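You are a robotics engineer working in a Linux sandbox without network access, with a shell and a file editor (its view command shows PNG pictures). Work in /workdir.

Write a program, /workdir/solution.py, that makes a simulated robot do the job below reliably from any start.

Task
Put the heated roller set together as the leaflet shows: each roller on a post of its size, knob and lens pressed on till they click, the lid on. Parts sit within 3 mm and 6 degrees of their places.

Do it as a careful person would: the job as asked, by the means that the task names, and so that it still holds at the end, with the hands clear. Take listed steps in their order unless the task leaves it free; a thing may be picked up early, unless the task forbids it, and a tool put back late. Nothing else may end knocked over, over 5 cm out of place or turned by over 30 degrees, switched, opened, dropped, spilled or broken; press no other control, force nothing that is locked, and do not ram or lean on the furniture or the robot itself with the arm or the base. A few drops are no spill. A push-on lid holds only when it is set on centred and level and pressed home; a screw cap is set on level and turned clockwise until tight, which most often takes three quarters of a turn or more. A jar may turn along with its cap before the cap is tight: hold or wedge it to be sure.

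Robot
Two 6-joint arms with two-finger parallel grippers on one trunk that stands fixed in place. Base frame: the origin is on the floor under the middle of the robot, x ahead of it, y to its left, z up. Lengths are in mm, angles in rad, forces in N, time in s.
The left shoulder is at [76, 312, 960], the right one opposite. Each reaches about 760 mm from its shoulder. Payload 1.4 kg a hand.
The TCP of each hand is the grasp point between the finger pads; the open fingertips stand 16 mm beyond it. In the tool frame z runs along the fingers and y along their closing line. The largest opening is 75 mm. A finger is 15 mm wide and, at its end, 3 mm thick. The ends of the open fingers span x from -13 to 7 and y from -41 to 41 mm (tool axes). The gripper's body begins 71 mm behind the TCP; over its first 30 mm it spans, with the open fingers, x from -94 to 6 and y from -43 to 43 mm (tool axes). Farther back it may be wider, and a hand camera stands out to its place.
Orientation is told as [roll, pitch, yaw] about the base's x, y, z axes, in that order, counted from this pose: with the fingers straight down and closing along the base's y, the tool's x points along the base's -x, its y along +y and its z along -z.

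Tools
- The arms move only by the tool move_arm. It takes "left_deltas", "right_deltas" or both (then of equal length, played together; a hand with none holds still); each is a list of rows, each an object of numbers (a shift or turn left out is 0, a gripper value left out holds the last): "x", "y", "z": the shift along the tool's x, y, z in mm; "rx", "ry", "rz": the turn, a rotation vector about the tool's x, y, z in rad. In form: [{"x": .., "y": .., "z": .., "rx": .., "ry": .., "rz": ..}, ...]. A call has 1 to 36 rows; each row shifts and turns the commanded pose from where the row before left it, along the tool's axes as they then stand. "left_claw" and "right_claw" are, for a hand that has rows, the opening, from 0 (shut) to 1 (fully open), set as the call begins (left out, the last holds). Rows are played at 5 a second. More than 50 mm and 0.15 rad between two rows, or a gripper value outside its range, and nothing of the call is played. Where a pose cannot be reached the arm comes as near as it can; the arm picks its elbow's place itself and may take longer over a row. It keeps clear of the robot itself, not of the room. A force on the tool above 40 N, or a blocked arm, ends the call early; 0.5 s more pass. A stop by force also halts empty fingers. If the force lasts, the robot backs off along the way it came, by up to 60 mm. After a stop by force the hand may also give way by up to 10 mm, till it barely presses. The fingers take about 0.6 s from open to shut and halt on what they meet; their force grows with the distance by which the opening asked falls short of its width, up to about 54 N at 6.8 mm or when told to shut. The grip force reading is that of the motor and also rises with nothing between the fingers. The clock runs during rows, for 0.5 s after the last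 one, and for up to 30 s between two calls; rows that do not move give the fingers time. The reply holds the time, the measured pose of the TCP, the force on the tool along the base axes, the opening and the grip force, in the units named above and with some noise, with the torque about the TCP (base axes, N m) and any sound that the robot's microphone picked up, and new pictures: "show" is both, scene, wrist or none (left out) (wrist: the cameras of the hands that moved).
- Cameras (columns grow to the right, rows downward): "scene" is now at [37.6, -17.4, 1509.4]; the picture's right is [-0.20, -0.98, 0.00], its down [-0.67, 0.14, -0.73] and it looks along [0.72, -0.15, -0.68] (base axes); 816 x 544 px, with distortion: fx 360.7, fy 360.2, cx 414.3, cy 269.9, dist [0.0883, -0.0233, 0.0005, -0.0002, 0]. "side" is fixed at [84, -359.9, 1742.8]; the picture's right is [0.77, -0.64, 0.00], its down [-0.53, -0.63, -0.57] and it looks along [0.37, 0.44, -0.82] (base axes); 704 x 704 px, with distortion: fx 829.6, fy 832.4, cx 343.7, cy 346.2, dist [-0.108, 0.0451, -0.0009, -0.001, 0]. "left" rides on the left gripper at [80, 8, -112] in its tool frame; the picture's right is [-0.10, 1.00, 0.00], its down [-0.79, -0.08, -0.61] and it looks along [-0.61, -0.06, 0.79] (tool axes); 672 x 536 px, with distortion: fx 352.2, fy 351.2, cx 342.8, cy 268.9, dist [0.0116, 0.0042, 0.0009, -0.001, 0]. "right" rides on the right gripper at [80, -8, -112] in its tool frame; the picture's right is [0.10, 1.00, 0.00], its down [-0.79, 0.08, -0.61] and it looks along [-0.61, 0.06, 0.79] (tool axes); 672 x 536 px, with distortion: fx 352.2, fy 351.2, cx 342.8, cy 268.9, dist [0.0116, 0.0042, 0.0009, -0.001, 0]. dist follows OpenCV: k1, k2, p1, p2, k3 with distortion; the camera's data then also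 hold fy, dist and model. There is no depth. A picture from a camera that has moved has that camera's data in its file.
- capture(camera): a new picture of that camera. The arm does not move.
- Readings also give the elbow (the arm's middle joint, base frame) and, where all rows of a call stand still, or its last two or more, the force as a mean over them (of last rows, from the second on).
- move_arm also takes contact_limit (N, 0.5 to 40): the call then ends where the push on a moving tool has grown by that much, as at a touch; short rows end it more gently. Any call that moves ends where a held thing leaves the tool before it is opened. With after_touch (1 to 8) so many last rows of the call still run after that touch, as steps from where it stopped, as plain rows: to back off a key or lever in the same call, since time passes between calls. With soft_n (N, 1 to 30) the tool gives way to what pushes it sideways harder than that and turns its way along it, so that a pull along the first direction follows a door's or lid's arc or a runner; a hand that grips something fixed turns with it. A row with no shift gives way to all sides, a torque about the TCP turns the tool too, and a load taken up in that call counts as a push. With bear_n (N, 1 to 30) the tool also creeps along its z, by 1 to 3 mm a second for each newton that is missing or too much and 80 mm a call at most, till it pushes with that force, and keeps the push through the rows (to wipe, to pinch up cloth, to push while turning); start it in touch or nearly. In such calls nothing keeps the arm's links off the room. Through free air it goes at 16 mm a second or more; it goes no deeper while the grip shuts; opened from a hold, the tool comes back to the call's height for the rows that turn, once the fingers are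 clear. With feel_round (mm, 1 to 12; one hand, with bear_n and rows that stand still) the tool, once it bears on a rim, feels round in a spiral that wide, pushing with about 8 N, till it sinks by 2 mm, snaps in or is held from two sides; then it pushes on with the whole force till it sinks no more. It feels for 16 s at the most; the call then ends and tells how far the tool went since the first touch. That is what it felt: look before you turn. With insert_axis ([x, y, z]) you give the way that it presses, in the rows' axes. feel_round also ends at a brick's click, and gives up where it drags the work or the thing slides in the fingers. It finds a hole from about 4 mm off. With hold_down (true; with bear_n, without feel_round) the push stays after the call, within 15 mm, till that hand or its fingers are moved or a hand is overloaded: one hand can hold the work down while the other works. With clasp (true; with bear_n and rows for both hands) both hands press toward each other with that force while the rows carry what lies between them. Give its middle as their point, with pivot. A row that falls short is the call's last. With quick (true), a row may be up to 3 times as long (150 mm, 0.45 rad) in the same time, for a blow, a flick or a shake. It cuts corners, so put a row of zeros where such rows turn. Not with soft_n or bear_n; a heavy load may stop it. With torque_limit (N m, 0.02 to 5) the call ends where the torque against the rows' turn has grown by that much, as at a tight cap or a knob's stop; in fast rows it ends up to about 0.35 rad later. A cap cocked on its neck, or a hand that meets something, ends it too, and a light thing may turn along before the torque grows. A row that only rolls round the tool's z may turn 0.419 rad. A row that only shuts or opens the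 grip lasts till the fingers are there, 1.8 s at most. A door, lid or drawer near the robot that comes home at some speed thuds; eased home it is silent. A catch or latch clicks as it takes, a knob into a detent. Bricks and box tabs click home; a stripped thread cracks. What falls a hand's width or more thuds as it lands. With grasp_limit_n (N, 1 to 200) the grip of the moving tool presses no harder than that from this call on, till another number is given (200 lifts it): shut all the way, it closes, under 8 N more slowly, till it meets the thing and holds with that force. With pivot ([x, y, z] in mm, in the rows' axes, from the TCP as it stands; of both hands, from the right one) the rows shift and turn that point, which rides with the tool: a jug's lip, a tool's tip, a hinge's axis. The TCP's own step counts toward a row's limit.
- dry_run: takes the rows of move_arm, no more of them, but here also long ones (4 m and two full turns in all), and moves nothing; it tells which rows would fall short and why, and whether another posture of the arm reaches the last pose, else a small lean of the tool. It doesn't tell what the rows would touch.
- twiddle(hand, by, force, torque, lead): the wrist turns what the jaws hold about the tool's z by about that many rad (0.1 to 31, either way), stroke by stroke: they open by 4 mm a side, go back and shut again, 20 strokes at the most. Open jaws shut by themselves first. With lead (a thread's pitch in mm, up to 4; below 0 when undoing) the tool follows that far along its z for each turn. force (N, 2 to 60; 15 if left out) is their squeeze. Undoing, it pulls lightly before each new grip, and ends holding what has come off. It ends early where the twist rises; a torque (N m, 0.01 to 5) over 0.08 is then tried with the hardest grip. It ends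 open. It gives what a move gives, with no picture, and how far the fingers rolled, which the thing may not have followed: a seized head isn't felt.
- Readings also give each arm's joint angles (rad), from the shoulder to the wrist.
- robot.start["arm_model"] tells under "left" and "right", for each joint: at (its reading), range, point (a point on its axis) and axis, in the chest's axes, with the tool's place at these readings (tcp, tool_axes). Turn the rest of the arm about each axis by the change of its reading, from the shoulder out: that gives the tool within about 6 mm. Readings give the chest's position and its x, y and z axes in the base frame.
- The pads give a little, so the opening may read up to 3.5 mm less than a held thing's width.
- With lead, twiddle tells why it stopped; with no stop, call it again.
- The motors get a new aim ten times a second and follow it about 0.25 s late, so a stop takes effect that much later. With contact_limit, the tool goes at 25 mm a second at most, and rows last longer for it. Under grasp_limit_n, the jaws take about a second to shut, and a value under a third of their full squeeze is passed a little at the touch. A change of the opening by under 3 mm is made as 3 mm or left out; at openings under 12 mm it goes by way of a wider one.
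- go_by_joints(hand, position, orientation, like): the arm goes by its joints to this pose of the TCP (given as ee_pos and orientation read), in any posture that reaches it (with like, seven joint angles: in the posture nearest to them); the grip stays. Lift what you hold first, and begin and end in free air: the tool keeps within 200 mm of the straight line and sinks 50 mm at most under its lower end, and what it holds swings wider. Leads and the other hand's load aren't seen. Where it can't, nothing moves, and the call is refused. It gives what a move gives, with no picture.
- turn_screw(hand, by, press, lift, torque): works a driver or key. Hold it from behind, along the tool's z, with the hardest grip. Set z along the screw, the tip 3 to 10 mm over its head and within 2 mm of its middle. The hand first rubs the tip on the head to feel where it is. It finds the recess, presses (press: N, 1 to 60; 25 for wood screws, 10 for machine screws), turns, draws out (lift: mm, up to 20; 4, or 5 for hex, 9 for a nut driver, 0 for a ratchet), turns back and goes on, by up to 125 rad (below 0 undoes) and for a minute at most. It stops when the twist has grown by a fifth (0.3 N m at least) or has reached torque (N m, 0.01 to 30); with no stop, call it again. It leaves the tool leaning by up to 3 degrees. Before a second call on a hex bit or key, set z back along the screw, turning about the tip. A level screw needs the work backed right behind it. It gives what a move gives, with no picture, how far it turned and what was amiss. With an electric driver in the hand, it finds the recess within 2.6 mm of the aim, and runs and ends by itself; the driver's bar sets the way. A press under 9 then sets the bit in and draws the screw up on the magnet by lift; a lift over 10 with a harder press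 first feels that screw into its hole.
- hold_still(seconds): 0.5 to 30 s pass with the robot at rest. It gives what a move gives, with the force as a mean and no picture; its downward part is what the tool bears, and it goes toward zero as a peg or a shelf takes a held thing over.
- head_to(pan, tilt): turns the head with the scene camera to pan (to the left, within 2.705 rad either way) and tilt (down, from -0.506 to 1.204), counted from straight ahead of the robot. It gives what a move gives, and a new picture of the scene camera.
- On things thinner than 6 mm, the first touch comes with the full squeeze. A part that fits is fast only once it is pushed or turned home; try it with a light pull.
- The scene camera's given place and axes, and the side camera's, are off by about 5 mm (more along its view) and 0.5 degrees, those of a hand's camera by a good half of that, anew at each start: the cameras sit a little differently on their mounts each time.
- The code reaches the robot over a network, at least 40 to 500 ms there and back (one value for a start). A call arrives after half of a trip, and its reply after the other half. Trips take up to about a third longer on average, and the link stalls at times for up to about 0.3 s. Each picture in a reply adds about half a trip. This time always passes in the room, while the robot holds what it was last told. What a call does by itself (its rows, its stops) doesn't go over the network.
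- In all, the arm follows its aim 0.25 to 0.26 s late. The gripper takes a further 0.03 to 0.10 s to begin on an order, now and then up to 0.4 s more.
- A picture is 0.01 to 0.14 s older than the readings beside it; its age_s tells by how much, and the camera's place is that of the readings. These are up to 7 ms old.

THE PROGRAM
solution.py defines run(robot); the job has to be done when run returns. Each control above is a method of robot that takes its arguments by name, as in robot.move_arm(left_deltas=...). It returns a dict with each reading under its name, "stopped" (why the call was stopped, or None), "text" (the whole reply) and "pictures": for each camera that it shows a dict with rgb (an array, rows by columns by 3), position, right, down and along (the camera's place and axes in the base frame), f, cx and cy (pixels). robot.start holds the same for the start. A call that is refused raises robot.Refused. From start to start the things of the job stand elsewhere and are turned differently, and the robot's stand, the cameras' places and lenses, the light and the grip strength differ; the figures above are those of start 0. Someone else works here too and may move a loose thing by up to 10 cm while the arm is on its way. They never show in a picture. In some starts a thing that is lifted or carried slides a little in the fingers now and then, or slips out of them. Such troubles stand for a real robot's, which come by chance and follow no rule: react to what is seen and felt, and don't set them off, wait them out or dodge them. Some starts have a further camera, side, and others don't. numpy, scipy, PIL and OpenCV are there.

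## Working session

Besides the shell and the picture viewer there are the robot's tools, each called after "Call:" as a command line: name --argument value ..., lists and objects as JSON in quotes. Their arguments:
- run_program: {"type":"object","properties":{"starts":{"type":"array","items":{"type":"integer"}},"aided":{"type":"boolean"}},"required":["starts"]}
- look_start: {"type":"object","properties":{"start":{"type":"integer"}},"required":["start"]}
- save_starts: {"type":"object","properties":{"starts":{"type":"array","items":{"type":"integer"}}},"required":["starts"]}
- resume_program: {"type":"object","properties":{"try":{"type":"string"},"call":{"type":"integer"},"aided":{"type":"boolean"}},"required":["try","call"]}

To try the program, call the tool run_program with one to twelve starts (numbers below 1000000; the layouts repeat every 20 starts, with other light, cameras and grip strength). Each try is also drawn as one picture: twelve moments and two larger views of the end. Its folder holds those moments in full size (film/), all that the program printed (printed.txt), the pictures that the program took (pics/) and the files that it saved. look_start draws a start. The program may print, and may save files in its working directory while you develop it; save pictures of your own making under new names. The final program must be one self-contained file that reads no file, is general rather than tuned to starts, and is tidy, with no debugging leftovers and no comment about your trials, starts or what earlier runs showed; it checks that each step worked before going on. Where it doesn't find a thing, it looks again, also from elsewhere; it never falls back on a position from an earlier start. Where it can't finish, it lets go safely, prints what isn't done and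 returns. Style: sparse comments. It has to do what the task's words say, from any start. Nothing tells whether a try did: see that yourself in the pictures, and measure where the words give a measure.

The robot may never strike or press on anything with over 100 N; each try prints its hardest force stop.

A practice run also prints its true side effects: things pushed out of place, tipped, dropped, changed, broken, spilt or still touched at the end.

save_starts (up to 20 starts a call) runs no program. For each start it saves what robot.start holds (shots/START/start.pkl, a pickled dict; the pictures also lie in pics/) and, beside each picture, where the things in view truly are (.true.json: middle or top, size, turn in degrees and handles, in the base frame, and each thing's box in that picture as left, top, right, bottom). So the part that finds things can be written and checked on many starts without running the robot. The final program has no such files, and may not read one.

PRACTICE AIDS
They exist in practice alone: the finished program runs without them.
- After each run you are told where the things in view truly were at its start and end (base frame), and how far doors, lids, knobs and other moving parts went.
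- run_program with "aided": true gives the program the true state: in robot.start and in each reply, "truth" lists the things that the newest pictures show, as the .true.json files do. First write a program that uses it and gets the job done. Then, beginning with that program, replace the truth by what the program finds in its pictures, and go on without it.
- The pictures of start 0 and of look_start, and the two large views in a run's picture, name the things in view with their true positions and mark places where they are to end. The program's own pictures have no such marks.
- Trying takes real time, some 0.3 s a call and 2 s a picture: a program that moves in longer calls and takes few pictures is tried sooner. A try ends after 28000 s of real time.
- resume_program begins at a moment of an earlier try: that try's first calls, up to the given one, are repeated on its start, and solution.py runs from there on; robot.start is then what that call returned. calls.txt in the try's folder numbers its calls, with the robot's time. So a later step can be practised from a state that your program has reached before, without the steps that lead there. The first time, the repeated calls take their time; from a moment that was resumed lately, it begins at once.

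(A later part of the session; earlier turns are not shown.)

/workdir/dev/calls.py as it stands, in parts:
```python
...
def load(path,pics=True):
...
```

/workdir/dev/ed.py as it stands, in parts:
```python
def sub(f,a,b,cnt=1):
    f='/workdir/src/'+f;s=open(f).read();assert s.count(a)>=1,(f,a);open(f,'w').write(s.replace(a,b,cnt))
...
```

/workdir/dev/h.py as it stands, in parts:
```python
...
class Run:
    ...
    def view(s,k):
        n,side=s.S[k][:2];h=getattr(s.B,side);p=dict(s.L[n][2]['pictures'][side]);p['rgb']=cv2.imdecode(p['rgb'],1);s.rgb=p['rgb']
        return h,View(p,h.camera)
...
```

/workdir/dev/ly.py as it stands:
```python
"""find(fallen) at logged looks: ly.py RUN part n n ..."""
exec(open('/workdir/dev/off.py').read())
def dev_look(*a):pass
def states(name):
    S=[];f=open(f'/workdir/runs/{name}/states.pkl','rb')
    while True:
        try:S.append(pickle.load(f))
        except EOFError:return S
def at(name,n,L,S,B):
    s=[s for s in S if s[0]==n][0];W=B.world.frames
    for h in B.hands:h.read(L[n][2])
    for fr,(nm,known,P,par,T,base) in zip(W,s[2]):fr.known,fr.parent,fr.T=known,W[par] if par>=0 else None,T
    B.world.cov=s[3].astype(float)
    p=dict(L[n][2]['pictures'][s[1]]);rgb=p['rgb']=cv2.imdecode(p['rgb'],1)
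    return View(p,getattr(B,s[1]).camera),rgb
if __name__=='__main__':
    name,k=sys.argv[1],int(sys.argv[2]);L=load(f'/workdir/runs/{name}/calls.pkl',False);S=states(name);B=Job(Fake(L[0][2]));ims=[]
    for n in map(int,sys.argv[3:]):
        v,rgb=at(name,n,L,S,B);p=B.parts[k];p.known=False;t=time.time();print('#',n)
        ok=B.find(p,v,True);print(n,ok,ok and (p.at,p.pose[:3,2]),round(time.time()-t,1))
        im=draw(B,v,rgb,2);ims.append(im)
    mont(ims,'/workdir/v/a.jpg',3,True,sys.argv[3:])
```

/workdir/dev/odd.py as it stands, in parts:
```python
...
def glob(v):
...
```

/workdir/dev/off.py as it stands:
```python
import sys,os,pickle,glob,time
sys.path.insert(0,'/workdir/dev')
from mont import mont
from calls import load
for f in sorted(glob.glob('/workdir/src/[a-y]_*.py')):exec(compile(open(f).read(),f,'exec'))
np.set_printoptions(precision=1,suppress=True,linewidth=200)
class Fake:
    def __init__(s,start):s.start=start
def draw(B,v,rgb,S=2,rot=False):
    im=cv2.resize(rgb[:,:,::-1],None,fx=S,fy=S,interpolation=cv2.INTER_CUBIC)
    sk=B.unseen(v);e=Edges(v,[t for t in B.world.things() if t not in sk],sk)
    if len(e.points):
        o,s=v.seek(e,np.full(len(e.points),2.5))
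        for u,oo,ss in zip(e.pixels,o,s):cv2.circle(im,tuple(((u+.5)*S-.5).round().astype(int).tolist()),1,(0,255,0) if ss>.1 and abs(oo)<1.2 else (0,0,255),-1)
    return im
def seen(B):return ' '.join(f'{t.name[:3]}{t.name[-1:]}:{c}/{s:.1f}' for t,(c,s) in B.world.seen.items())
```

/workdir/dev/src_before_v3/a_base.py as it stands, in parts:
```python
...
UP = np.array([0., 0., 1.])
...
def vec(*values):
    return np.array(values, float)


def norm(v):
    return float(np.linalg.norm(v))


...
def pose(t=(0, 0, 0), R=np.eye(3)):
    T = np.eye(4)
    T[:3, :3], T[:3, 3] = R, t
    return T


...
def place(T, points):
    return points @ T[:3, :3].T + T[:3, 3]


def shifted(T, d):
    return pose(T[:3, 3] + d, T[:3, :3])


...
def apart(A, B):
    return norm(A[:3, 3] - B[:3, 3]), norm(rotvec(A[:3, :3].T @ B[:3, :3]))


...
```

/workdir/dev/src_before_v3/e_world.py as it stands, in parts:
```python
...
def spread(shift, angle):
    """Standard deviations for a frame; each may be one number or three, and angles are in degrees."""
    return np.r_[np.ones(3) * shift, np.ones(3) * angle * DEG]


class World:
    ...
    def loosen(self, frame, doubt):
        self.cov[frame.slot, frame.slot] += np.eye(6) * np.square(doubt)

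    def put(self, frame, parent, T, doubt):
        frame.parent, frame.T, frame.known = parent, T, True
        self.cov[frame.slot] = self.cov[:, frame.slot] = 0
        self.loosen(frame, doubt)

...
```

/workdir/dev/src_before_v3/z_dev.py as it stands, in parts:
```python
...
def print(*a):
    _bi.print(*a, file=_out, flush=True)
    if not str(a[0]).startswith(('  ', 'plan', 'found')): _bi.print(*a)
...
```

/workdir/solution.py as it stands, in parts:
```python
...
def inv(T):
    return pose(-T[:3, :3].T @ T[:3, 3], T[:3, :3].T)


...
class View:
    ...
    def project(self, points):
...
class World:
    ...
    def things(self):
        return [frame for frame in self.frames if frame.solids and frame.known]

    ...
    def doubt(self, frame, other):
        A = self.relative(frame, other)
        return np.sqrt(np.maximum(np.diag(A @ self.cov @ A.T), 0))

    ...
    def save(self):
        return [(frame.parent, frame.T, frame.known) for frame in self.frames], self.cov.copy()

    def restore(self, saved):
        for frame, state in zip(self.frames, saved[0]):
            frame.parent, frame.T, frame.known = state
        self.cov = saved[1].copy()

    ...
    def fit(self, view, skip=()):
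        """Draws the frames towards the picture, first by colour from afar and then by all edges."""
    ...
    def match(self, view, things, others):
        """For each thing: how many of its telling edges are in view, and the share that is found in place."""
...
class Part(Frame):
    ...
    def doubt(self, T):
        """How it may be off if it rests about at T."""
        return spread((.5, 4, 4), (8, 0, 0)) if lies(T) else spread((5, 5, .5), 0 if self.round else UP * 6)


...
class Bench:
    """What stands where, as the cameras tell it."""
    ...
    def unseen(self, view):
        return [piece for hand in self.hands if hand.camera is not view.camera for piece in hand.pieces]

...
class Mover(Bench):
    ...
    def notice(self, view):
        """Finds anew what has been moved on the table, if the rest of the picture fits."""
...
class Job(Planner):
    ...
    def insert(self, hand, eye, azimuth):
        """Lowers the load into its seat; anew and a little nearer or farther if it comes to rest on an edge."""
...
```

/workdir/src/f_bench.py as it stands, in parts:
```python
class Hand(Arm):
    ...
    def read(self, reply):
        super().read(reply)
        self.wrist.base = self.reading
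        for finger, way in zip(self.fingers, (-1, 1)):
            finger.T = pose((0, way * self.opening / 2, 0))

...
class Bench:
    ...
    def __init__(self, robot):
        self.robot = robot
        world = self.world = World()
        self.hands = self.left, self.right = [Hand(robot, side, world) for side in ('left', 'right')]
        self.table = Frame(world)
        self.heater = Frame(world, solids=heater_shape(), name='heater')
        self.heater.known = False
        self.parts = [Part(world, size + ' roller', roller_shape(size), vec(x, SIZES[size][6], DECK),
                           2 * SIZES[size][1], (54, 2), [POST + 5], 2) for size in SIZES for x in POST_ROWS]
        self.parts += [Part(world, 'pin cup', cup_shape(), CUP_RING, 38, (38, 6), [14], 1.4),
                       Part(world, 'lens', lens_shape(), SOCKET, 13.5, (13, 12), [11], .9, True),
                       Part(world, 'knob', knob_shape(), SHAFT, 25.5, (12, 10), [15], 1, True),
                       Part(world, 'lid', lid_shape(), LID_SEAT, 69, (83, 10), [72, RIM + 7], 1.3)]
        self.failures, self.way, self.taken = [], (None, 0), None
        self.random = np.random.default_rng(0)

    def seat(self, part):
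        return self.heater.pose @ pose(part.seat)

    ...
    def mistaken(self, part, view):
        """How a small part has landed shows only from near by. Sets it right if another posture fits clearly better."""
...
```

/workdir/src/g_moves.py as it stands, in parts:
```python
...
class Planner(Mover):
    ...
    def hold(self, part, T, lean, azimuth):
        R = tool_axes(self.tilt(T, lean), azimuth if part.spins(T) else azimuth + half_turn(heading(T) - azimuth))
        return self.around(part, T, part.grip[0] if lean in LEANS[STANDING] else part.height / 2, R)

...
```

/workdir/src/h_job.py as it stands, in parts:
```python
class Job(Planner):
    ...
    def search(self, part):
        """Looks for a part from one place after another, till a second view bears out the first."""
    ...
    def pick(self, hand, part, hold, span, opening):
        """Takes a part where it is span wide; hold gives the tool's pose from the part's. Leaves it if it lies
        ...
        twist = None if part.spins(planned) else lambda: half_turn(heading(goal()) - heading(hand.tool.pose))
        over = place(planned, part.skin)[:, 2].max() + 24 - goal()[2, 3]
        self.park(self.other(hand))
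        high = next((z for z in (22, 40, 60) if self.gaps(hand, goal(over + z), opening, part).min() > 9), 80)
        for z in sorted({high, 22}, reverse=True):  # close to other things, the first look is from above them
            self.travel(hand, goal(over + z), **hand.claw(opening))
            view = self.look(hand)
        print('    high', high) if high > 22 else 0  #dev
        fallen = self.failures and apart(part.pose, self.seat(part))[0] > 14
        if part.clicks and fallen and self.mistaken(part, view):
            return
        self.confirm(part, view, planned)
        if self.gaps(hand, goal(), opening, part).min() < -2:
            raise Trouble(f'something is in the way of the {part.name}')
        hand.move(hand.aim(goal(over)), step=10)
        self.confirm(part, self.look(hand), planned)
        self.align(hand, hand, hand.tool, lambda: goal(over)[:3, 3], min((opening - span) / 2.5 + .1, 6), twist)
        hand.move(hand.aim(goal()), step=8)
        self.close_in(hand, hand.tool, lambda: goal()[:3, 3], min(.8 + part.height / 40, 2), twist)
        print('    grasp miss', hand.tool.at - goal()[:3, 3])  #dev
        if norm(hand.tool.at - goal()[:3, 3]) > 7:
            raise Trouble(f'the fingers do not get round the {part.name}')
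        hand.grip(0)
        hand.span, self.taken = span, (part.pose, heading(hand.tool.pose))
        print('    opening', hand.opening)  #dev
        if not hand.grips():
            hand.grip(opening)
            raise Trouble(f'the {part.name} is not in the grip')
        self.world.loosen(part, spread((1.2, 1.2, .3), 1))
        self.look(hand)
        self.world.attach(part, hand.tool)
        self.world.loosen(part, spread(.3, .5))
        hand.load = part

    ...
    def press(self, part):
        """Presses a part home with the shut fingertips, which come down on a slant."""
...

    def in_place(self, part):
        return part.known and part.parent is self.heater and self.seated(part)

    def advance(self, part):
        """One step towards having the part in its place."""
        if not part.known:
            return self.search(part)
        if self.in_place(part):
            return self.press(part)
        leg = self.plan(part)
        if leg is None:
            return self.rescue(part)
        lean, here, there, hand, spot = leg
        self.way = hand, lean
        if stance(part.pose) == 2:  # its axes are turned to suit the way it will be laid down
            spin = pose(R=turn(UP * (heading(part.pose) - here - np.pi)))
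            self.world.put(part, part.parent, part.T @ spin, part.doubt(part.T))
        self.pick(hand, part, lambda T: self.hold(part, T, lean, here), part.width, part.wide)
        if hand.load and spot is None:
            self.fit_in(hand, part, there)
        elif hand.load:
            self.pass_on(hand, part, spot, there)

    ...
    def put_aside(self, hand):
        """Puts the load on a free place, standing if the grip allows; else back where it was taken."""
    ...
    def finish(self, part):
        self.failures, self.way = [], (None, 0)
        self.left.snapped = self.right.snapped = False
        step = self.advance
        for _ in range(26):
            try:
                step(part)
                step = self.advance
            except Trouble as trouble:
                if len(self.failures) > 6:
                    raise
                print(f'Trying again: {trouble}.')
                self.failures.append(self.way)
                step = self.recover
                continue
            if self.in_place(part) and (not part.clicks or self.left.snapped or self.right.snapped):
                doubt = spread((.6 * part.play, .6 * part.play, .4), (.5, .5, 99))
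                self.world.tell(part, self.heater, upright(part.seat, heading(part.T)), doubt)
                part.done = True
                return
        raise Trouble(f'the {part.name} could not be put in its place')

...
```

View /workdir/v/a.jpg

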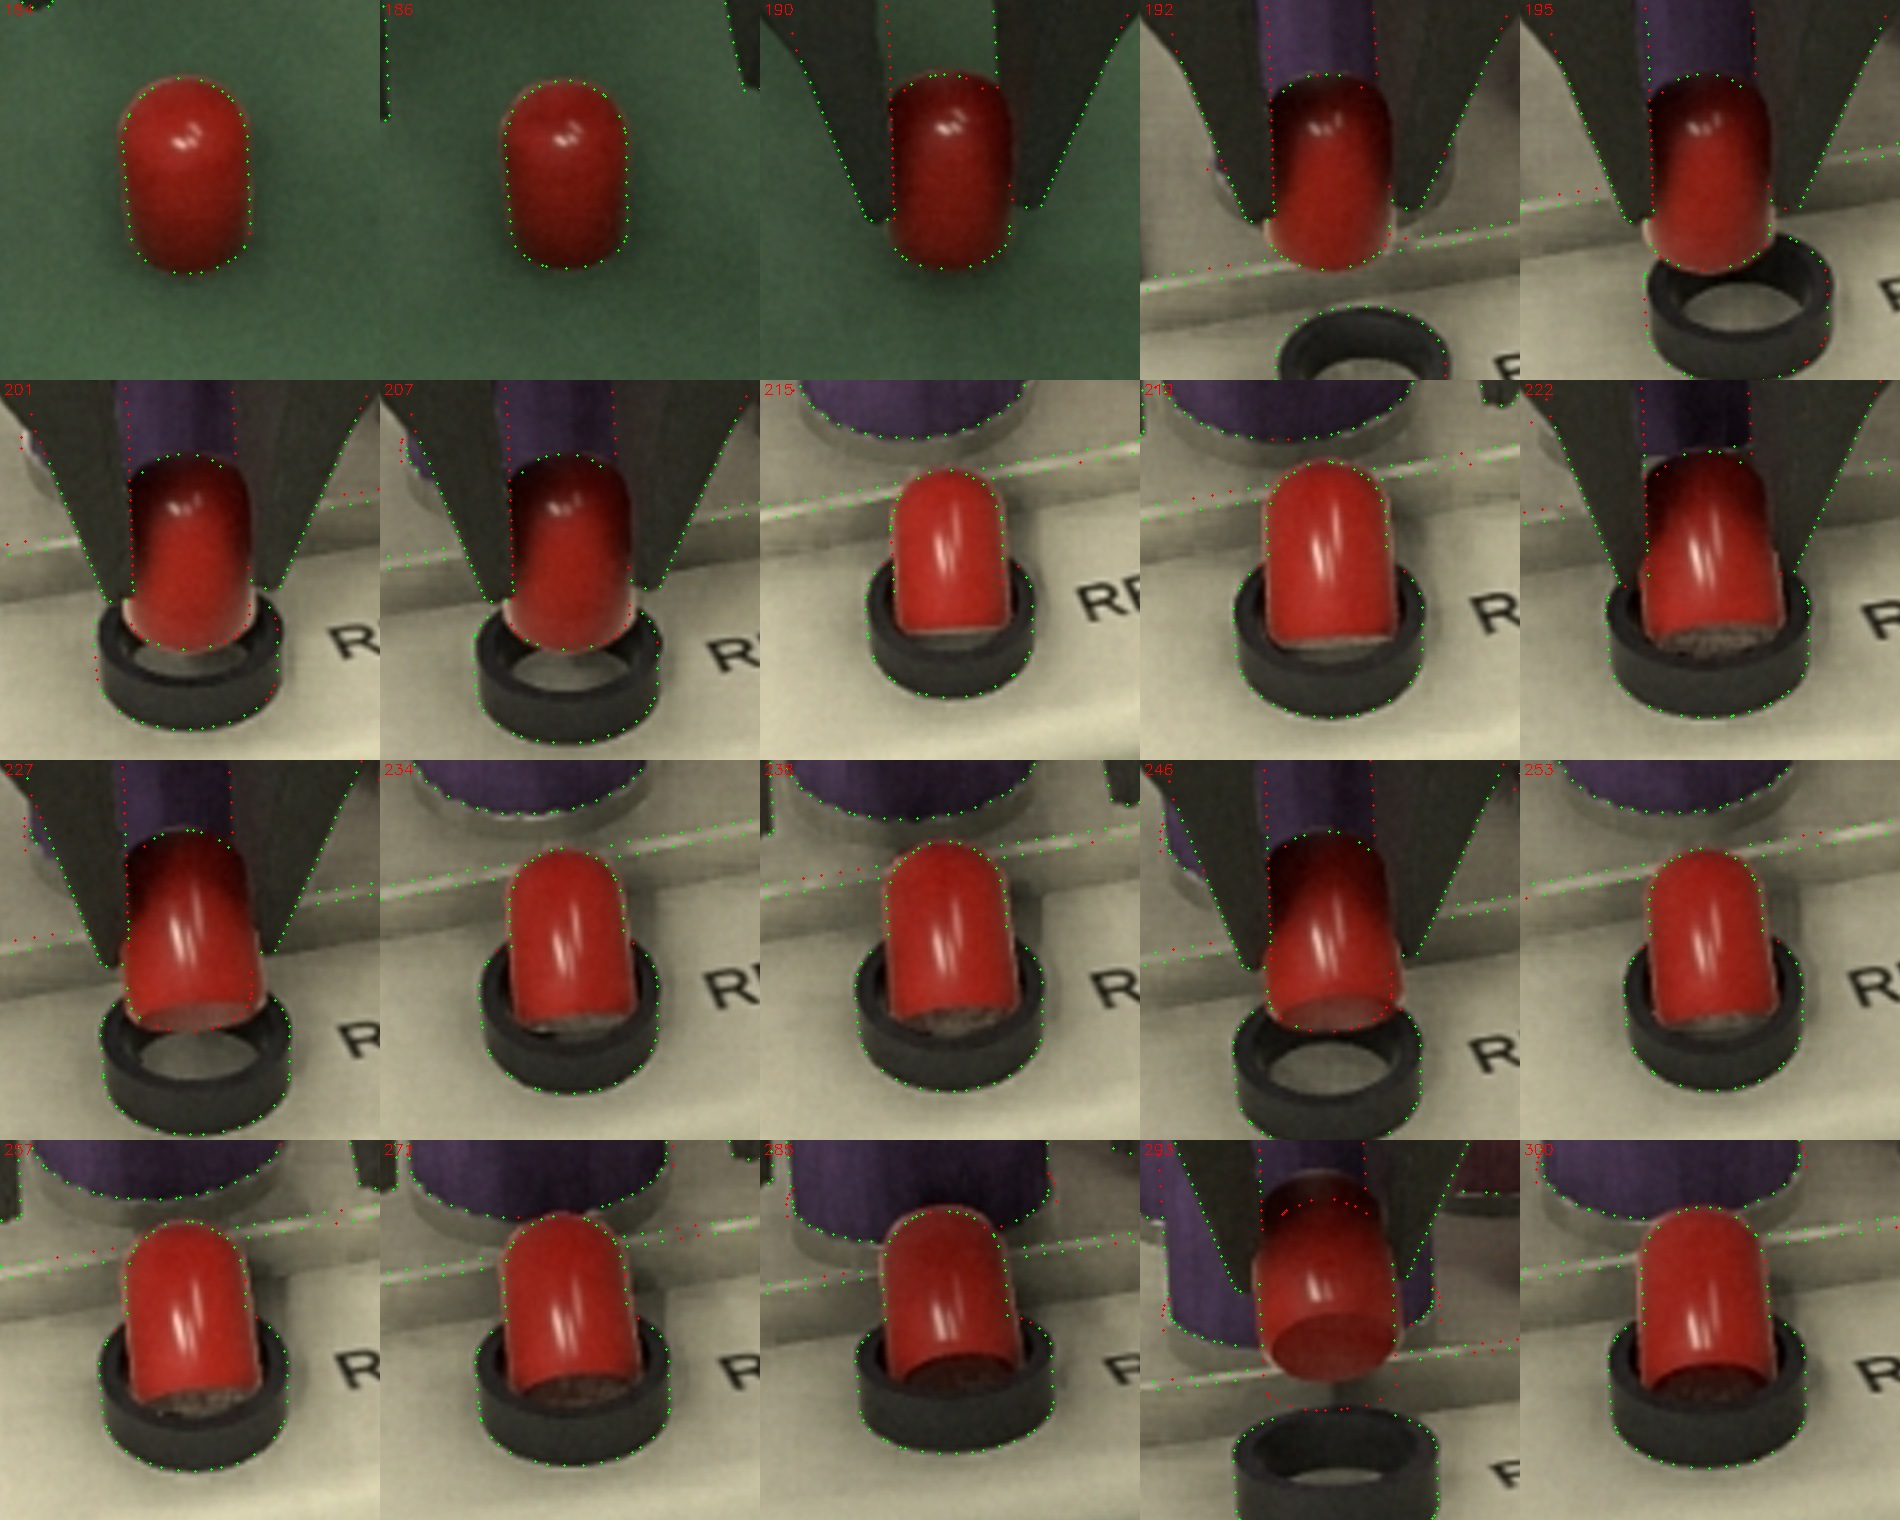

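```bash
cd /workdir; cat > dev/gs.py <<'EOF'
exec(open('/workdir/dev/ly.py').read().split("if __name__")[0])
import re,collections
G={'pin cup':(38,6),'lens':(13,12),'knob':(12,10),'lid':(83,10)};R=collections.defaultdict(list);D=collections.defaultdict(list)
for d in sorted(glob.glob('/workdir/runs/03[2-9]_start*')+glob.glob('/workdir/runs/04*_start*')):
    name=d.split('/')[-1];prev=[None,None]
    if len(sys.argv)>1 and name[:3]<sys.argv[1]:continue
    for s in states(name):
        for k,l in enumerate(s[4]):
            if l and not prev[k]:
                nm,known,P,par,T,base=s[2][l];g=G.get(nm,(54,2));R[nm.split()[-1]].append((*(place(T,UP*g[0])-(0,0,g[1])),name,s[0]))
        prev=s[4]
    for blk in re.split(r'\nplan ',open(d+'/log.txt').read())[1:]:
        if 'dipped' in blk:
            for m in re.findall(r'dipped \[(.*?)\]\n\s+down \[(.*?)\]',blk):D[blk[:4]].append(([float(x) for x in (m[0]+' '+m[1]).split()],name))
for k,v in R.items():
    a=np.array([x[:3] for x in v]);print(k,len(a),a.mean(0),a.std(0));n=np.hypot(a[:,0],a[:,2])
    print('   ',[(a[i].round(1).tolist(),v[i][3][:3]+'/'+v[i][3][9:],v[i][4]) for i in np.argsort(-n)[:6]])
for k,v in D.items():
    a=np.array([x[0] for x in v]);print(k,len(a),a.mean(0),a.std(0));print('   ',[(a[i].tolist(),v[i][1][:3]+'/'+v[i][1][9:]) for i in np.argsort(-a[:,5])[:5]])
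EOF
python3 dev/gs.py
```

```text
roller 358 [ 1.1 -0.1  0. ] [3.1 3.4 1.2]
    [([25.3, 0.3, -4.8], '033/64', 61), ([24.6, -0.1, -4.5], '032/53', 125), ([23.7, 0.0, -3.7], '032/53', 47), ([22.3, 0.1, -6.4], '032/53', 213), ([22.1, 0.1, -5.4], '032/53', 110), ([19.4, -0.2, -11.3], '033/64', 28)]
cup 56 [0.7 0.  0.3] [1.9 0.1 0.9]
    [([5.5, -0.0, -1.7], '036/95', 143), ([4.9, 0.0, -1.4], '036/96', 158), ([4.2, 0.0, 1.2], '033/59', 148), ([3.4, -0.1, 1.6], '034/73', 139), ([3.5, -0.0, 0.7], '034/70', 137), ([3.6, 0.0, 0.3], '033/46', 147)]
lens 120 [-0.4 -0.1 -0.1] [1.6 0.2 1.1]
    [([7.6, -0.2, -1.8], '036/88', 290), ([6.6, -0.2, -1.3], '036/88', 374), ([4.1, -0.5, -0.9], '036/88', 435), ([-2.5, -0.1, 3.0], '036/88', 192), ([-2.3, -0.0, -2.4], '033/61', 160), ([-3.3, -0.6, -0.4], '036/96', 190)]
knob 53 [-0.2  0.1  1.3] [1.2 0.2 1.3]
    [([-2.3, 0.1, 3.3], '036/91', 228), ([3.9, -0.0, -0.6], '034/73', 222), ([-2.7, 0.2, 2.7], '032/45', 230), ([-1.5, 0.5, 3.4], '034/75', 247), ([-0.2, 0.3, 3.6], '035/85', 225), ([-1.0, 0.4, 3.2], '032/47', 223)]
lid 106 [0.5 0.  0.8] [1.5 0.1 0.9]
    [([6.4, -0.0, 3.3], '034/72', 278), ([3.7, -0.1, 1.3], '036/94', 286), ([2.7, 0.0, 2.6], '033/64', 349), ([2.2, -0.0, 2.9], '033/58', 299), ([2.3, 0.1, 2.7], '033/61', 269), ([3.4, -0.0, 0.7], '033/60', 281)]
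pin  58 [ 0.1 -0.1 -7.3 -0.9 -0.1 -1.3] [1.3 0.9 3.2 1.3 1.2 1.7]
    [([0.6, 0.7, -6.7, 5.7, 4.2, 6.7], '033/46'), ([-1.1, -1.1, -8.7, 0.5, 1.9, 3.4], '034/66'), ([-1.1, 0.1, -8.4, 1.2, 2.0, 2.3], '032/44'), ([0.5, 1.6, -5.8, 0.7, -0.1, 0.7], '036/108'), ([-0.1, 0.2, -7.4, -2.8, -0.4, -0.1], '033/63')]
lens 71 [ 1.  -0.3 -6.8  0.9 -0.6  0.8] [1.5 0.5 1.9 1.6 0.9 1.6]
    [([2.7, -0.2, -5.2, 2.6, 0.0, 5.7], '032/49'), ([3.2, -0.3, -5.5, 2.9, -0.1, 5.2], '036/108'), ([5.2, -1.0, -2.0, 1.8, -0.8, 4.9], '032/48'), ([0.3, 0.0, -5.4, 5.0, 0.0, 4.6], '032/55'), ([6.2, -0.2, -2.1, 4.6, -0.8, 4.4], '035/78')]
knob 54 [ 0.2  0.5 -6.8  0.   0.7 -0.8] [1.2 1.  3.  1.4 1.3 1.7]
    [([2.0, 1.1, -4.5, 4.1, 3.7, 7.6], '034/73'), ([0.5, 0.3, -6.6, -1.1, -1.2, 2.6], '033/60'), ([-1.9, 0.8, -10.1, -1.1, 2.7, 1.5], '034/67'), ([-0.7, 0.2, -8.7, -2.7, 0.5, 1.2], '035/80'), ([-0.0, 0.1, -9.1, -0.5, 0.4, 0.8], '034/69')]
lid  57 [ 0.5 -0.2 -6.5 -0.5 -0.6 -1.2] [1.5 0.7 3.  1.6 0.9 1.5]
    [([0.2, -0.7, -2.7, 5.9, -1.0, 4.2], '034/73'), ([1.5, -0.7, -4.4, 2.7, -0.3, 3.2], '034/73'), ([1.5, -0.7, -7.6, 3.7, -0.4, 2.6], '034/73'), ([-0.0, 0.0, -5.8, 5.2, 0.5, 2.3], '034/73'), ([-1.4, 1.3, -10.3, 1.4, -1.5, 2.2], '035/84')]
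```

```bash
cd /workdir; cat dev/replay.py; echo ------; cat dev/drop.py; echo -----; cat dev/calls.py; ls dev; sed -n 1,58p src/b_arm.py
```

```text
"""python3 dev/replay.py RUN SOLUTION [hook.py] [stop call]: replays logged replies through a build."""
import sys,os,pickle
sys.path.insert(0,'/workdir/dev')
from calls import load
run_,sol=sys.argv[1:3]
L=load(f'/workdir/runs/{run_}/calls.pkl')
os.makedirs('/tmp/rp_'+run_,exist_ok=True);src=open(sol).read();hook=open(sys.argv[3]).read() if len(sys.argv)>3 else ''
stop=int(sys.argv[4]) if len(sys.argv)>4 else len(L)-1
os.chdir('/tmp/rp_'+run_)
if os.path.exists('states.pkl'):os.remove('states.pkl')
class End(BaseException):pass
class R:
    class Refused(Exception):pass
    start=L[0][2];n=0
    def __getattr__(s,name):
        def f(**k):
            R.n+=1
            if R.n>stop:raise End
            a,kk,r=L[R.n]
            if {x:len(v) if isinstance(v,list) else v for x,v in kk.items() if 'claw' not in x}!={x:len(v) if isinstance(v,list) else v for x,v in k.items() if 'claw' not in x}:
                G['print']('   DIVERGED at',R.n)
                if ('show' in kk)!=('show' in k):raise End
            return r
        return f
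G={'__name__':'sol','R':R}
exec(compile(src,sol,'exec'),G);G['_Log']._put=lambda s,x:None
exec(hook,G)
try:G['run'](R())
except End:pass
------


_travel, _DROPPED, _finish = Mover.travel, set(), Job.finish
DROP = (0, 3, 4, 6, 7)
def _dropping(self, hand, goal, **options):
    part = hand.load
    if part and part not in _DROPPED and self.parts.index(part) in DROP:
        _DROPPED.add(part)
        g = np.random.default_rng(int(abs(self.robot.start['left_ee_pos'][0]) * 10) + self.parts.index(part))
        h = g.uniform(20, 70); a = g.uniform(0, 2 * np.pi); t = g.uniform(10, 35) * DEG * (1 if part.round else .2)
        self.rise(hand, h)
        c = part.at + UP * part.height / 2
        hand.move(pose(c, turn(vec(np.cos(a), np.sin(a), 0) * t)) @ pose(-c) @ hand.reading)
        print('DROP', part.name, round(h), round(a / DEG), round(t / DEG))
        try: hand.grip(part.wide)
        finally:
            print('  landed', [(x['centre'], x['tilt'], x['yaw']) for x in self.robot.last.get('truth', []) if part.name.split()[-1] == x['name'].split()[-1] and x['name'][:3] in (part.name[:3], 'hea', 'lam', 'rol')])
    return _travel(self, hand, goal, **options)
Mover.travel = _dropping
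def _going_on(self, part):
    try: _finish(self, part)
    except Trouble as t:
        print('GAVE UP', t)
        self.free_hands()
Job.finish = _going_on
-----
import pickle,cv2
def load(path,pics=True):
    f=open(path,'rb');L=[]
    while True:
        try:n,k,r=pickle.load(f)
        except EOFError:return L
        if pics:
            for p in r['pictures'].values():p['rgb']=cv2.imdecode(p['rgb'],1)
        L.append((n,k,r))
__pycache__
ba.pkl
ba.py
ba2.pkl
ba2.py
bends.py
c1.py
c2.py
c3.py
cal.pkl
cal.py
calls.py
cam.py
col.py
crop.py
drop.py
e1.py
e2.py
ed.py
eng.py
err.py
fh.py
fh2.py
final.sh
final_v1.py
fing.py
fl.py
fl2.py
fl3.py
fl4.py
gs.py
h.py
idf.py
j2.py
joff.py
kin.py
lc.py
le.py
leads.py
lr.py
lt.py
ly.py
m.py
margins.py
mk.sh
mont.py
moved.py
mv.py
o1.py
odd.py
off.py
p1.py
p2.py
p3.py
p4.py
p5.py
p6.py
p7.py
pa.py
pr.py
pr2.py
prs.py
q.py
q2.py
q3.py
q4.py
rect.py
replay.py
res.py
seq.py
sfm.py
sl3.py
sl4.py
sl5.py
sl6.py
slid.py
slide.py
slides.py
slides2.py
sol012.py
sol013.py
sol014.py
src013
src014
src022
src_before_v3
src_old
src_v1
st.py
sv.py
t1.py
t2.py
t3.py
t4.py
thr.py
tracks.pkl
views.pkl
z.py
class Arm:
    """Moves one arm in terms of its readings, and makes up for the friction in its joints."""
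    JOINTS = [0, 1, 3, 4, 5, 6]
    STRAIGHTEST = .4
    STIFFNESS = vec(80, 80, 80, 15, 10, 10)
    GRAIN = vec(1, 1, 1.5, 2, 2, 3) * 1e-3
    # How far each joint trails its command while it runs down and up.
    TRAIL = np.array([[-4, -26, -18, -12, -10, -8], [4, 27, 4, 14, 11, 8]]) * 1e-3

    def __init__(self, robot, side):
        self.robot, self.side = robot, side
        start = robot.start
        model = start['arm_model'][side]
        chest = pose(start['chest position'], np.array(start['chest axes']).T)
        self.zero = np.array(model['at'])[self.JOINTS]
        self.range = np.array(model['range'])[self.JOINTS]
        self.range[2, 0] = self.STRAIGHTEST
        self.pivots = place(chest, np.array(model['point'])[self.JOINTS])
        self.axes = unit(np.array(model['axis'])[self.JOINTS] @ chest[:3, :3].T)
        self.rest = chest @ pose(model['tcp'], Rotation.from_matrix(np.array(model['tool_axes']).T).as_matrix())
        self.trail = self.TRAIL.copy()
        self.snapped = False
        self.read(start)
        self.command = self.reading

    def forward(self, q):
        T, points, axes = np.eye(4), [], []
        for point, axis, angle in zip(self.pivots, self.axes, q - self.zero):
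            points.append(place(T, point))
            axes.append(T[:3, :3] @ axis)
            R = turn(axis * angle)
            T = T @ pose(point - R @ point, R)
        T = T @ self.rest
        return T, np.vstack([np.cross(axes, T[:3, 3] - points).T, np.transpose(axes)])

    def inverse(self, goal, q):
        """Joint angles for a pose, and by how much they miss it."""
        scale = vec(1, 1, 1, 200, 200, 200)
        for _ in range(25):
            T, J = self.forward(q)
            miss = scale * np.r_[goal[:3, 3] - T[:3, 3], rotvec(goal[:3, :3] @ T[:3, :3].T)]
            if norm(miss) < .02:
                break
            J = J * scale[:, None]
            for _ in range(2):  # the second time without the joints that are at their ends
                step = np.linalg.solve(J.T @ J + 30 * np.eye(6), J.T @ miss)
                J *= np.where(step < 0, q > self.range[:, 0], q < self.range[:, 1])
            q = np.clip(q + step * min(1, .4 / abs(step).max()), *self.range.T)
        return q, norm(miss)

    def bend(self, goal):
        """How far the elbow is bent at a pose; zero if that is out of reach or a joint is near its end."""
        q, miss = self.inverse(goal, vec(0, .7, 1.2, .5, 1.57, 0))
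        room = np.minimum(q - self.range[:, 0], self.range[:, 1] - q)
        return q[2] * (miss < .5 and q[2] > .6 and room.min() > .1)

    def bearing(self, point):
        return np.arctan2(*(point - self.pivots[1])[1::-1])
```

```bash
cd /workdir; cat > dev/gs2.py <<'EOF'
exec(open('/workdir/dev/ly.py').read().split("if __name__")[0])
import re
G={'lens':(13,12),'knob':(12,10)};rows={'lens':[],'knob':[]}
for d in sorted(glob.glob('/workdir/runs/03[2-9]_start*')+glob.glob('/workdir/runs/04*_start*')):
    name=d.split('/')[-1];S={s[0]:s for s in states(name)};seen=set()
    for blk in re.split(r'\nplan ',open(d+'/log.txt').read())[1:]:
        nm=blk[:4]
        if nm not in G or 'dipped' not in blk or nm in seen:continue
        seen.add(nm);pre=blk.split('dipped')[0];n=int(re.findall(r'look #(\d+)',pre)[-1]);s=S[n];l=[x for x in s[4] if x][0]
        T=s[2][l][4];g=G[nm];e=place(T,UP*g[0])-(0,0,g[1]);v=lambda x:[float(a) for a in x.split()]
        gm=v(re.search(r'grasp miss \[(.*?)\]',blk).group(1))
        m=re.search(r'dipped \[(.*?)\]\n\s+down \[(.*?)\]',blk);ray=vec(-.55,0,.83)
        lean=float(re.search(r'\[ ?(-?[\d.]+)',blk).group(1))
        al=v(re.findall(r'align \[(.*?)\]',pre)[-1])
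        rows[nm].append([e@ray,e@vec(.83,0,.55),lean,gm[0],gm[2],al[0],*v(m.group(1))[::2],*v(m.group(2))[::2],blk.count('dipped')])
for k,R in rows.items():
    a=np.array(R);print(k,'ray cross lean gmx gmz alx dipx dipz dnx dnz n');print(a[np.argsort(-a[:,9])][:14]);print(a.mean(0),a.std(0))
    with np.printoptions(precision=2):print(np.corrcoef(a.T)[[7,8,9]])
EOF
python3 dev/gs2.py
```

```text
lens ray cross lean gmx gmz alx dipx dipz dnx dnz n
[[-0.3 -2.4 20.  -0.9 -1.6  0.6  2.7 -5.2  2.6  5.7  2. ]
 [ 0.5 -0.6 24.  -0.2 -0.9  0.7  3.2 -5.5  2.9  5.2  2. ]
 [ 0.5 -0.7 24.  -0.5  0.   0.3  5.2 -2.   1.8  4.9  2. ]
 [ 0.2 -2.6 28.  -0.4 -2.2  0.5  0.3 -5.4  5.   4.6  2. ]
 [-0.8 -2.3 20.  -0.4 -2.3 -0.1  6.2 -2.1  4.6  4.4  2. ]
 [ 1.9  0.8 24.   0.6  1.4  0.2  5.5 -0.7 -2.1  3.3  2. ]
 [ 3.4 -0.5 24.   0.5 -0.7 -0.7  2.7 -4.9 -1.9  3.1  1. ]
 [-0.3 -3.1 24.  -0.5 -2.  -0.4 -0.4 -6.9  1.3  3.   1. ]
 [-0.9 -2.9 24.   0.4 -1.1 -0.   0.2 -7.6  0.4  2.9  1. ]
 [-0.6 -2.7 20.   0.1 -1.6  0.5  0.2 -7.5  0.6  2.7  1. ]
 [-1.  -2.9 20.  -0.7 -0.8 -0.   1.1 -7.2 -0.   2.5  1. ]
 [-0.7 -2.3 24.  -0.5 -2.1  0.2  0.4 -7.8  0.4  2.4  1. ]
 [-0.7 -1.7 20.  -0.9 -1.6  0.3  0.  -8.7  0.3  2.2  1. ]
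 [ 0.9 -2.9 24.  -1.2 -1.6  0.6  0.2 -7.5  0.3  2.2  1. ]]
[ 0.3 -0.6 22.6  0.1 -0.2  0.   1.1 -6.7  0.5  1.1  1.1] [0.9 1.3 3.9 0.6 1.1 0.4 1.6 2.  1.2 1.7 0.3]
[[ 0.19  0.08  0.09  0.1   0.03 -0.03  0.73  1.    0.05  0.3   0.56]
 [-0.11 -0.3   0.04 -0.4  -0.32  0.26  0.09  0.05  1.    0.5   0.57]
 [-0.11 -0.57  0.01 -0.37 -0.56  0.24  0.37  0.3   0.5   1.    0.74]]
knob ray cross lean gmx gmz alx dipx dipz dnx dnz n
[[ -2.9   2.7  48.    1.    1.    0.5   2.   -4.5   4.1   7.6   2. ]
 [  2.4   0.8  52.   -0.1  -0.    0.4   0.5  -6.6  -1.1   2.6   1. ]
 [  0.1   1.8  40.    0.3   1.8   0.9  -1.9 -10.1  -1.1   1.5   1. ]
 [ -0.1   1.2  52.   -0.1   0.5   0.2  -0.7  -8.7  -2.7   1.2   1. ]
 [  0.2  -0.   48.    0.4  -0.3   0.5  -0.   -9.1  -0.5   0.8   1. ]
 [ -0.2  -0.   48.   -0.2  -0.4   0.   -0.3  -8.3  -0.9   0.8   1. ]
 [  0.8  -0.5  48.   -0.7  -0.1  -0.7  -0.8  -8.9  -1.4   0.7   1. ]
 [ -0.1  -0.2  48.   -0.3   0.1  -0.5  -0.6  -9.6  -1.4   0.6   1. ]
 [ -0.2   1.1  48.    0.2   0.8   0.1  -0.8 -10.   -0.9   0.6   1. ]
 [ -1.3  -0.8  40.    0.5  -0.4  -0.1   0.4  -4.3  -1.2   0.5   1. ]
 [  0.7   0.3  48.   -1.    0.5  -0.1  -0.7  -8.4  -0.8   0.4   1. ]
 [  1.6  -1.1  48.    0.1  -0.8   0.5  -0.6  -9.5  -0.5   0.3   1. ]
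 [  4.    0.9  48.   -0.6   0.5   0.8   1.7  -3.1   0.    0.2   1. ]
 [  3.    1.3  52.    0.    0.7   0.9  -0.2  -8.8   0.5   0.1   1. ]]
[ 1.4  0.6 47.8  0.1  0.1  0.1  0.2 -6.9  0.  -0.8  1. ] [1.8 1.  2.6 0.5 0.7 0.4 1.2 2.9 1.4 1.7 0.1]
[[ 0.34  0.16 -0.1   0.    0.04  0.03  0.81  1.    0.2  -0.22  0.11]
 [ 0.46  0.1   0.27 -0.03 -0.15  0.27  0.26  0.2   1.    0.09  0.41]
 [-0.43  0.03  0.11  0.08  0.13  0.27 -0.03 -0.22  0.09  1.    0.67]]
```

```bash
cd /workdir; cat > /tmp/hook.py <<'EOF'
_ti=Bench.take_in
def _t(self,view):
    n=R.n
    if n in (186,190):
        p=self.parts[7];h=self.left
        f=lambda tag:print('XX',n,tag,place(inv(h.tool.pose),place(p.pose,UP*13)),view.project(place(p.pose,UP*6)),h.reading[:3,3],self.world.doubt(p,h.camera)[:3],self.world.match(view,[p],self.world.things()).get(p))
        f('before');s=self.world.save();self.world.fit(view,self.unseen(view));f('fit');self.world.restore(s)
        _ti(self,view);f('after')
        if n==190:self.notice(view);f('notice')
    else:_ti(self,view)
Bench.take_in=_t
EOF
time python3 dev/replay.py 036_start88 solution.py /tmp/hook.py 191 | tail -12; python3 - <<'EOF'
import sys;sys.path.insert(0,'/workdir/dev')
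from calls import load
L=load('/workdir/runs/036_start88/calls.pkl',False)
for n in range(185,192):
    r=L[n][2];print(n,r['clock'],r['left_ee_pos'],r['left_orientation'],r['left_force'],r['left_opening'],len(L[n][1]['left_deltas']),[p.get('age_s') for p in r['pictures'].values()])
EOF
```

```text
XX 186 before [ 5.1  0.9 27.7] [336.5 206.4] [511.3   7.7 784.5] [1.4 1.4 1.4] (np.int64(41), np.float64(0.21951219512195122))
XX 186 fit [ 4.9 -0.2 26.9] [334.2 207.8] [511.3   7.7 784.5] [0.3 0.4 0.4] (np.int64(41), np.float64(1.0))
XX 186 after [ 4.9 -0.2 26.9] [334.2 207.8] [511.3   7.7 784.5] [0.3 0.4 0.4] (np.int64(41), np.float64(1.0))
XX 190 before [ 4.3 -0.1 12.7] [333.7 224.4] [515.4   4.8 771.2] [1.9 1.9 1.5] (np.int64(28), np.float64(0.03571428571428571))
XX 190 fit [ 3.4 -0.5 12.7] [332.9 226.3] [515.4   4.8 771.2] [0.7 1.1 0.5] (np.int64(28), np.float64(0.07142857142857142))
XX 190 after [ 3.4 -1.3 12.6] [331.1 226.4] [515.4   4.8 771.2] [1.3 1.3 0.5] (np.int64(29), np.float64(0.034482758620689655))
XX 190 notice [-2.6 -0.1 15.4] [335.6 235. ] [515.4   4.8 771.2] [0.7 0.6 0.5] (np.int64(20), np.float64(0.85))
185 411.7 [511.3, 7.6, 784.5] [0.002, -0.353, -0.634] [4.2, -3.8, -0.2] 36.9 4 []
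186 412.6 [511.3, 7.7, 784.5] [0.002, -0.353, -0.634] [3.8, -3.5, -0.5] 36.9 1 [0.053]
187 414.6 [509.8, 5.9, 766.5] [0.0, -0.342, -0.614] [-4.0, 2.3, 0.3] 36.9 4 []
188 415.9 [512.7, 6.2, 768.3] [0.007, -0.355, -0.614] [0.3, 0.8, -1.2] 36.9 3 []
189 418.0 [515.3, 4.8, 771.0] [0.011, -0.366, -0.613] [1.5, -1.2, -1.2] 12.4 6 []
190 418.9 [515.4, 4.8, 771.2] [0.011, -0.366, -0.613] [1.7, -1.1, -1.7] 12.4 1 [0.033]
191 423.8 [563.3, 242.2, 832.4] [0.021, -0.351, -0.139] [-4.8, 0.8, 0.4] 12.4 16 []
real	1m13.447s
user	1m38.430s
sys	0m3.603s
```

```bash
cd /workdir; cat > dev/gm.py <<'EOF'
import sys,glob;sys.path.insert(0,'/workdir/dev')
from calls import load
import numpy as np
np.set_printoptions(precision=1,suppress=True,linewidth=200)
R=[];Q=[]
for d in sorted(glob.glob('/workdir/runs/03[56]_start*')):
    L=load(d+'/calls.pkl',False)
    for n in range(2,len(L)):
        k=L[n][1]
        for s in('left','right'):
            if s+'_deltas' in k and len(k[s+'_deltas'])==6 and k.get(s+'_claw')==0 and all(len(r)==1 for r in k[s+'_deltas']):
                p=lambda i:np.array(L[i][2][s+'_ee_pos']);R.append([*(p(n)-p(n-1)),L[n][2][s+'_opening'],len(L[n-1][1].get(s+'_deltas',[])),int(d.split('start')[1]),n])
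            if s+'_deltas' in k and 'show' in k and s+'_deltas' in L[n-1][1]:
                p=lambda i:np.array(L[i][2][s+'_ee_pos']);Q.append([np.linalg.norm(p(n)-p(n-1)),len(L[n-1][1][s+'_deltas']),int(d.split('start')[1])%20])
a=np.array(R);m=np.linalg.norm(a[:,:3],axis=1);print(len(a),np.percentile(m,[50,75,90,97,100]));print(a[np.argsort(-m)[:25]])
q=np.array(Q);print(np.percentile(q[:,0],[50,75,90,97,100]))
EOF
python3 dev/gm.py
```

```text
270 [0.5 0.7 1.1 2.3 6.6]
[[  5.8  -1.    2.9  12.1   5.   88.  287. ]
 [  5.1  -0.2   3.4  12.1   5.   88.  371. ]
 [  5.1   1.    2.9  12.1   5.   88.  402. ]
 [  4.7   1.6   1.2  12.4   5.   88.  432. ]
 [  2.6  -1.4   2.7  12.4   3.   88.  189. ]
 [  2.9   0.3   1.6  12.7   5.   88.  455. ]
 [ -0.8   0.   -2.9  22.7   7.   95.  119. ]
 [  1.1  -0.9   1.8  36.2   7.   91.  143. ]
 [ -2.   -0.8  -0.7  12.6   3.   78.  171. ]
 [ -0.8   0.   -1.9  28.7   7.   80.   79. ]
 [  1.7  -1.1  -0.1  12.7   3.   98.  189. ]
 [  0.3  -1.6   1.   24.8   3.   80.  260. ]
 [ -1.    1.   -1.2  23.    3.   98.  105. ]
 [  0.9  -0.8   1.4  36.1   7.   99.  143. ]
 [ -0.9   0.   -1.5  12.4   5.   94.  184. ]
 [  0.7   1.5   0.5  25.    6.  108.  257. ]
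 [  1.2  -0.8   0.9  12.4   3.   88.  324. ]
 [  0.4  -1.    1.1  36.4   7.   97.  148. ]
 [ -0.5  -0.1  -1.4  28.8   7.   88.   84. ]
 [  0.1  -1.    1.1  36.4   7.   80.  139. ]
 [ -0.6   1.   -0.7  24.9   3.   86.  240. ]
 [ -0.5   0.1  -1.2  12.3   3.   87.  173. ]
 [ -1.1   0.2  -0.5  12.4   3.   81.  194. ]
 [  0.1  -0.4  -1.1  12.4   3.   81.  177. ]
 [  0.    0.4  -1.1  23.1   6.   80.  119. ]]
[0.1 0.2 0.3 0.8 3.5]
```

```bash
cd /workdir; cat > /tmp/e6.py <<'EOF'
exec(open('dev/ed.py').read())
sub('e_world.py','''    def put(self, frame''','''    def drag(self, frame, shift):
        """Takes in that a frame has made some share of this shift."""
        own = np.r_[shift @ frame.pose[:3, :3], 0, 0, 0]
        frame.T = frame.T @ pose(own[:3] / 2)
        self.cov[frame.slot, frame.slot] += np.outer(own, own) / 4

    def put(self, frame''')
sub('h_job.py','''        print('    grasp miss', hand.tool.at - goal()[:3, 3])  #dev
        if norm(hand.tool.at - goal()[:3, 3]) > 7:
''','''        reached = hand.tool.at
        print('    grasp miss', reached - goal()[:3, 3])  #dev
        if norm(reached - goal()[:3, 3]) > 7:
''')
sub('h_job.py','''        self.world.loosen(part, spread((1.2, 1.2, .3), 1))
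''','''        self.world.drag(part, hand.tool.at - reached)
        self.world.loosen(part, spread((1.2, 1.2, .3), 1))
''')
sub('h_job.py','''        fallen = self.failures and apart(part.pose, self.seat(part))[0] > 14
        if part.clicks and fallen and self.mistaken(part, view):
''','''        if part.clicks and (self.failures or part.offered) and not self.at_seat(part) and self.mistaken(part, view):
''')
sub('h_job.py','''    def in_place(self, part):''','''    def at_seat(self, part):
        return apart(part.pose, self.seat(part))[0] < 14

    def in_place(self, part):''')
sub('h_job.py','''        """One step towards having the part in its place."""
        if not part.known:
            return self.search(part)
        if self.in_place(part):
            return self.press(part)
''','''        """One step towards having the part in its place. How a part leans that sits askew in its seat can't
        be told, so it is put down on the table first, where it comes to stand or lie."""
        if not part.known:
            return self.search(part)
        if self.in_place(part) and self.presses < 3:
            self.presses += 1
            return self.press(part)
        askew, self.presses = part.round and self.at_seat(part), 0
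''')
sub('h_job.py','''        self.pick(hand, part, lambda T: self.hold(part, T, lean, here), part.width, part.wide)
        if hand.load and spot is None:
''','''        hold = lambda T: shifted(self.hold(part, T, lean, here), UP * 2 * askew)
        self.pick(hand, part, hold, part.width, part.wide)
        if hand.load and askew:
            self.put_aside(hand)
        elif hand.load and spot is None:
''')
sub('h_job.py','''        self.failures, self.way = [], (None, 0)
''','''        self.failures, self.way, self.presses = [], (None, 0), 0
''')
sub('h_job.py','for _ in range(26):','for _ in range(40):')
sub('h_job.py','if len(self.failures) > 6:','if len(self.failures) > 8:')
sub('f_bench.py','self.failures, self.way, self.taken = [], (None, 0), None','self.failures, self.way, self.presses, self.taken = [], (None, 0), 0, None')
EOF
python3 /tmp/e6.py; sed -n '/def advance/,/def rescue/p' src/h_job.py; sed -n '/^def stance/,/^def [a-r]/p' src/a_base.py; grep -n "def lens_shape" -A22 src/c_shapes.py
```

```text
    def advance(self, part):
        """One step towards having the part in its place. How a part leans that sits askew in its seat can't
        be told, so it is put down on the table first, where it comes to stand or lie."""
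        if not part.known:
            return self.search(part)
        if self.in_place(part) and self.presses < 3:
            self.presses += 1
            return self.press(part)
        askew, self.presses = part.round and self.at_seat(part), 0
        leg = self.plan(part)
        if leg is None:
            return self.rescue(part)
        lean, here, there, hand, spot = leg
        self.way = hand, lean
        if stance(part.pose) == 2:  # its axes are turned to suit the way it will be laid down
            spin = pose(R=turn(UP * (heading(part.pose) - here - np.pi)))
            self.world.put(part, part.parent, part.T @ spin, part.doubt(part.T))
        hold = lambda T: shifted(self.hold(part, T, lean, here), UP * 2 * askew)
        self.pick(hand, part, hold, part.width, part.wide)
        if hand.load and askew:
            self.put_aside(hand)
        elif hand.load and spot is None:
            self.fit_in(hand, part, there)
        elif hand.load:
            self.pass_on(hand, part, spot, there)

    def rescue(self, part):
def stance(T):
    """By how many quarter turns a part at T has fallen over."""
    return int(T[2, 2] < .5) + int(T[2, 2] < -.5)


def lies(T):
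114:def lens_shape():
115-    return [lathe([(6.7, 0), (6.7, 13.2), (5.9, 15.9), (4, 18), (1.5, 19.1)], 'red')]
116-
117-
118-def lid_shape():
119-    return [block((-56.6, 56.6), (-99.7, 99.7), (0, 71.8), 'tint', 3.5, True),
120-            block((-7.9, 7.9), (-34.6, 34.6), (71.8, 89.5), 'dark', 2.5)]
121-
122-
123-def finger_shape(side):
124-    """In tool axes, from the inner face."""
125-    cuts = [[(x, side * y, z) for x in (7, far) for y in (0, thick)]
126-            for z, far, thick in ((16, -4, 2.8), (-15.5, -32, 8.2), (-53, -62, 24.5))]
127-    return [Solid(cuts[0] + cuts[1], 'dark'), Solid(cuts[1] + cuts[2]), block((-70, 8), (0, side * 32), (-80, -53))]
128-
129-
130-def palm_shape():
131-    return [block((-94, 8), (-45, 45), (-101, -56)), block((-94, 15), (-45, 45), (-200, -101))]
132-
133-
134-def camera_shape(x, y, z):
135-    return [block((x - 12, x + 24), (y - 15, y + 15), (z - 26, z + 10), None, 12),
136-            block((15, x), (y - 7, y + 7), (z - 18, z))]
```

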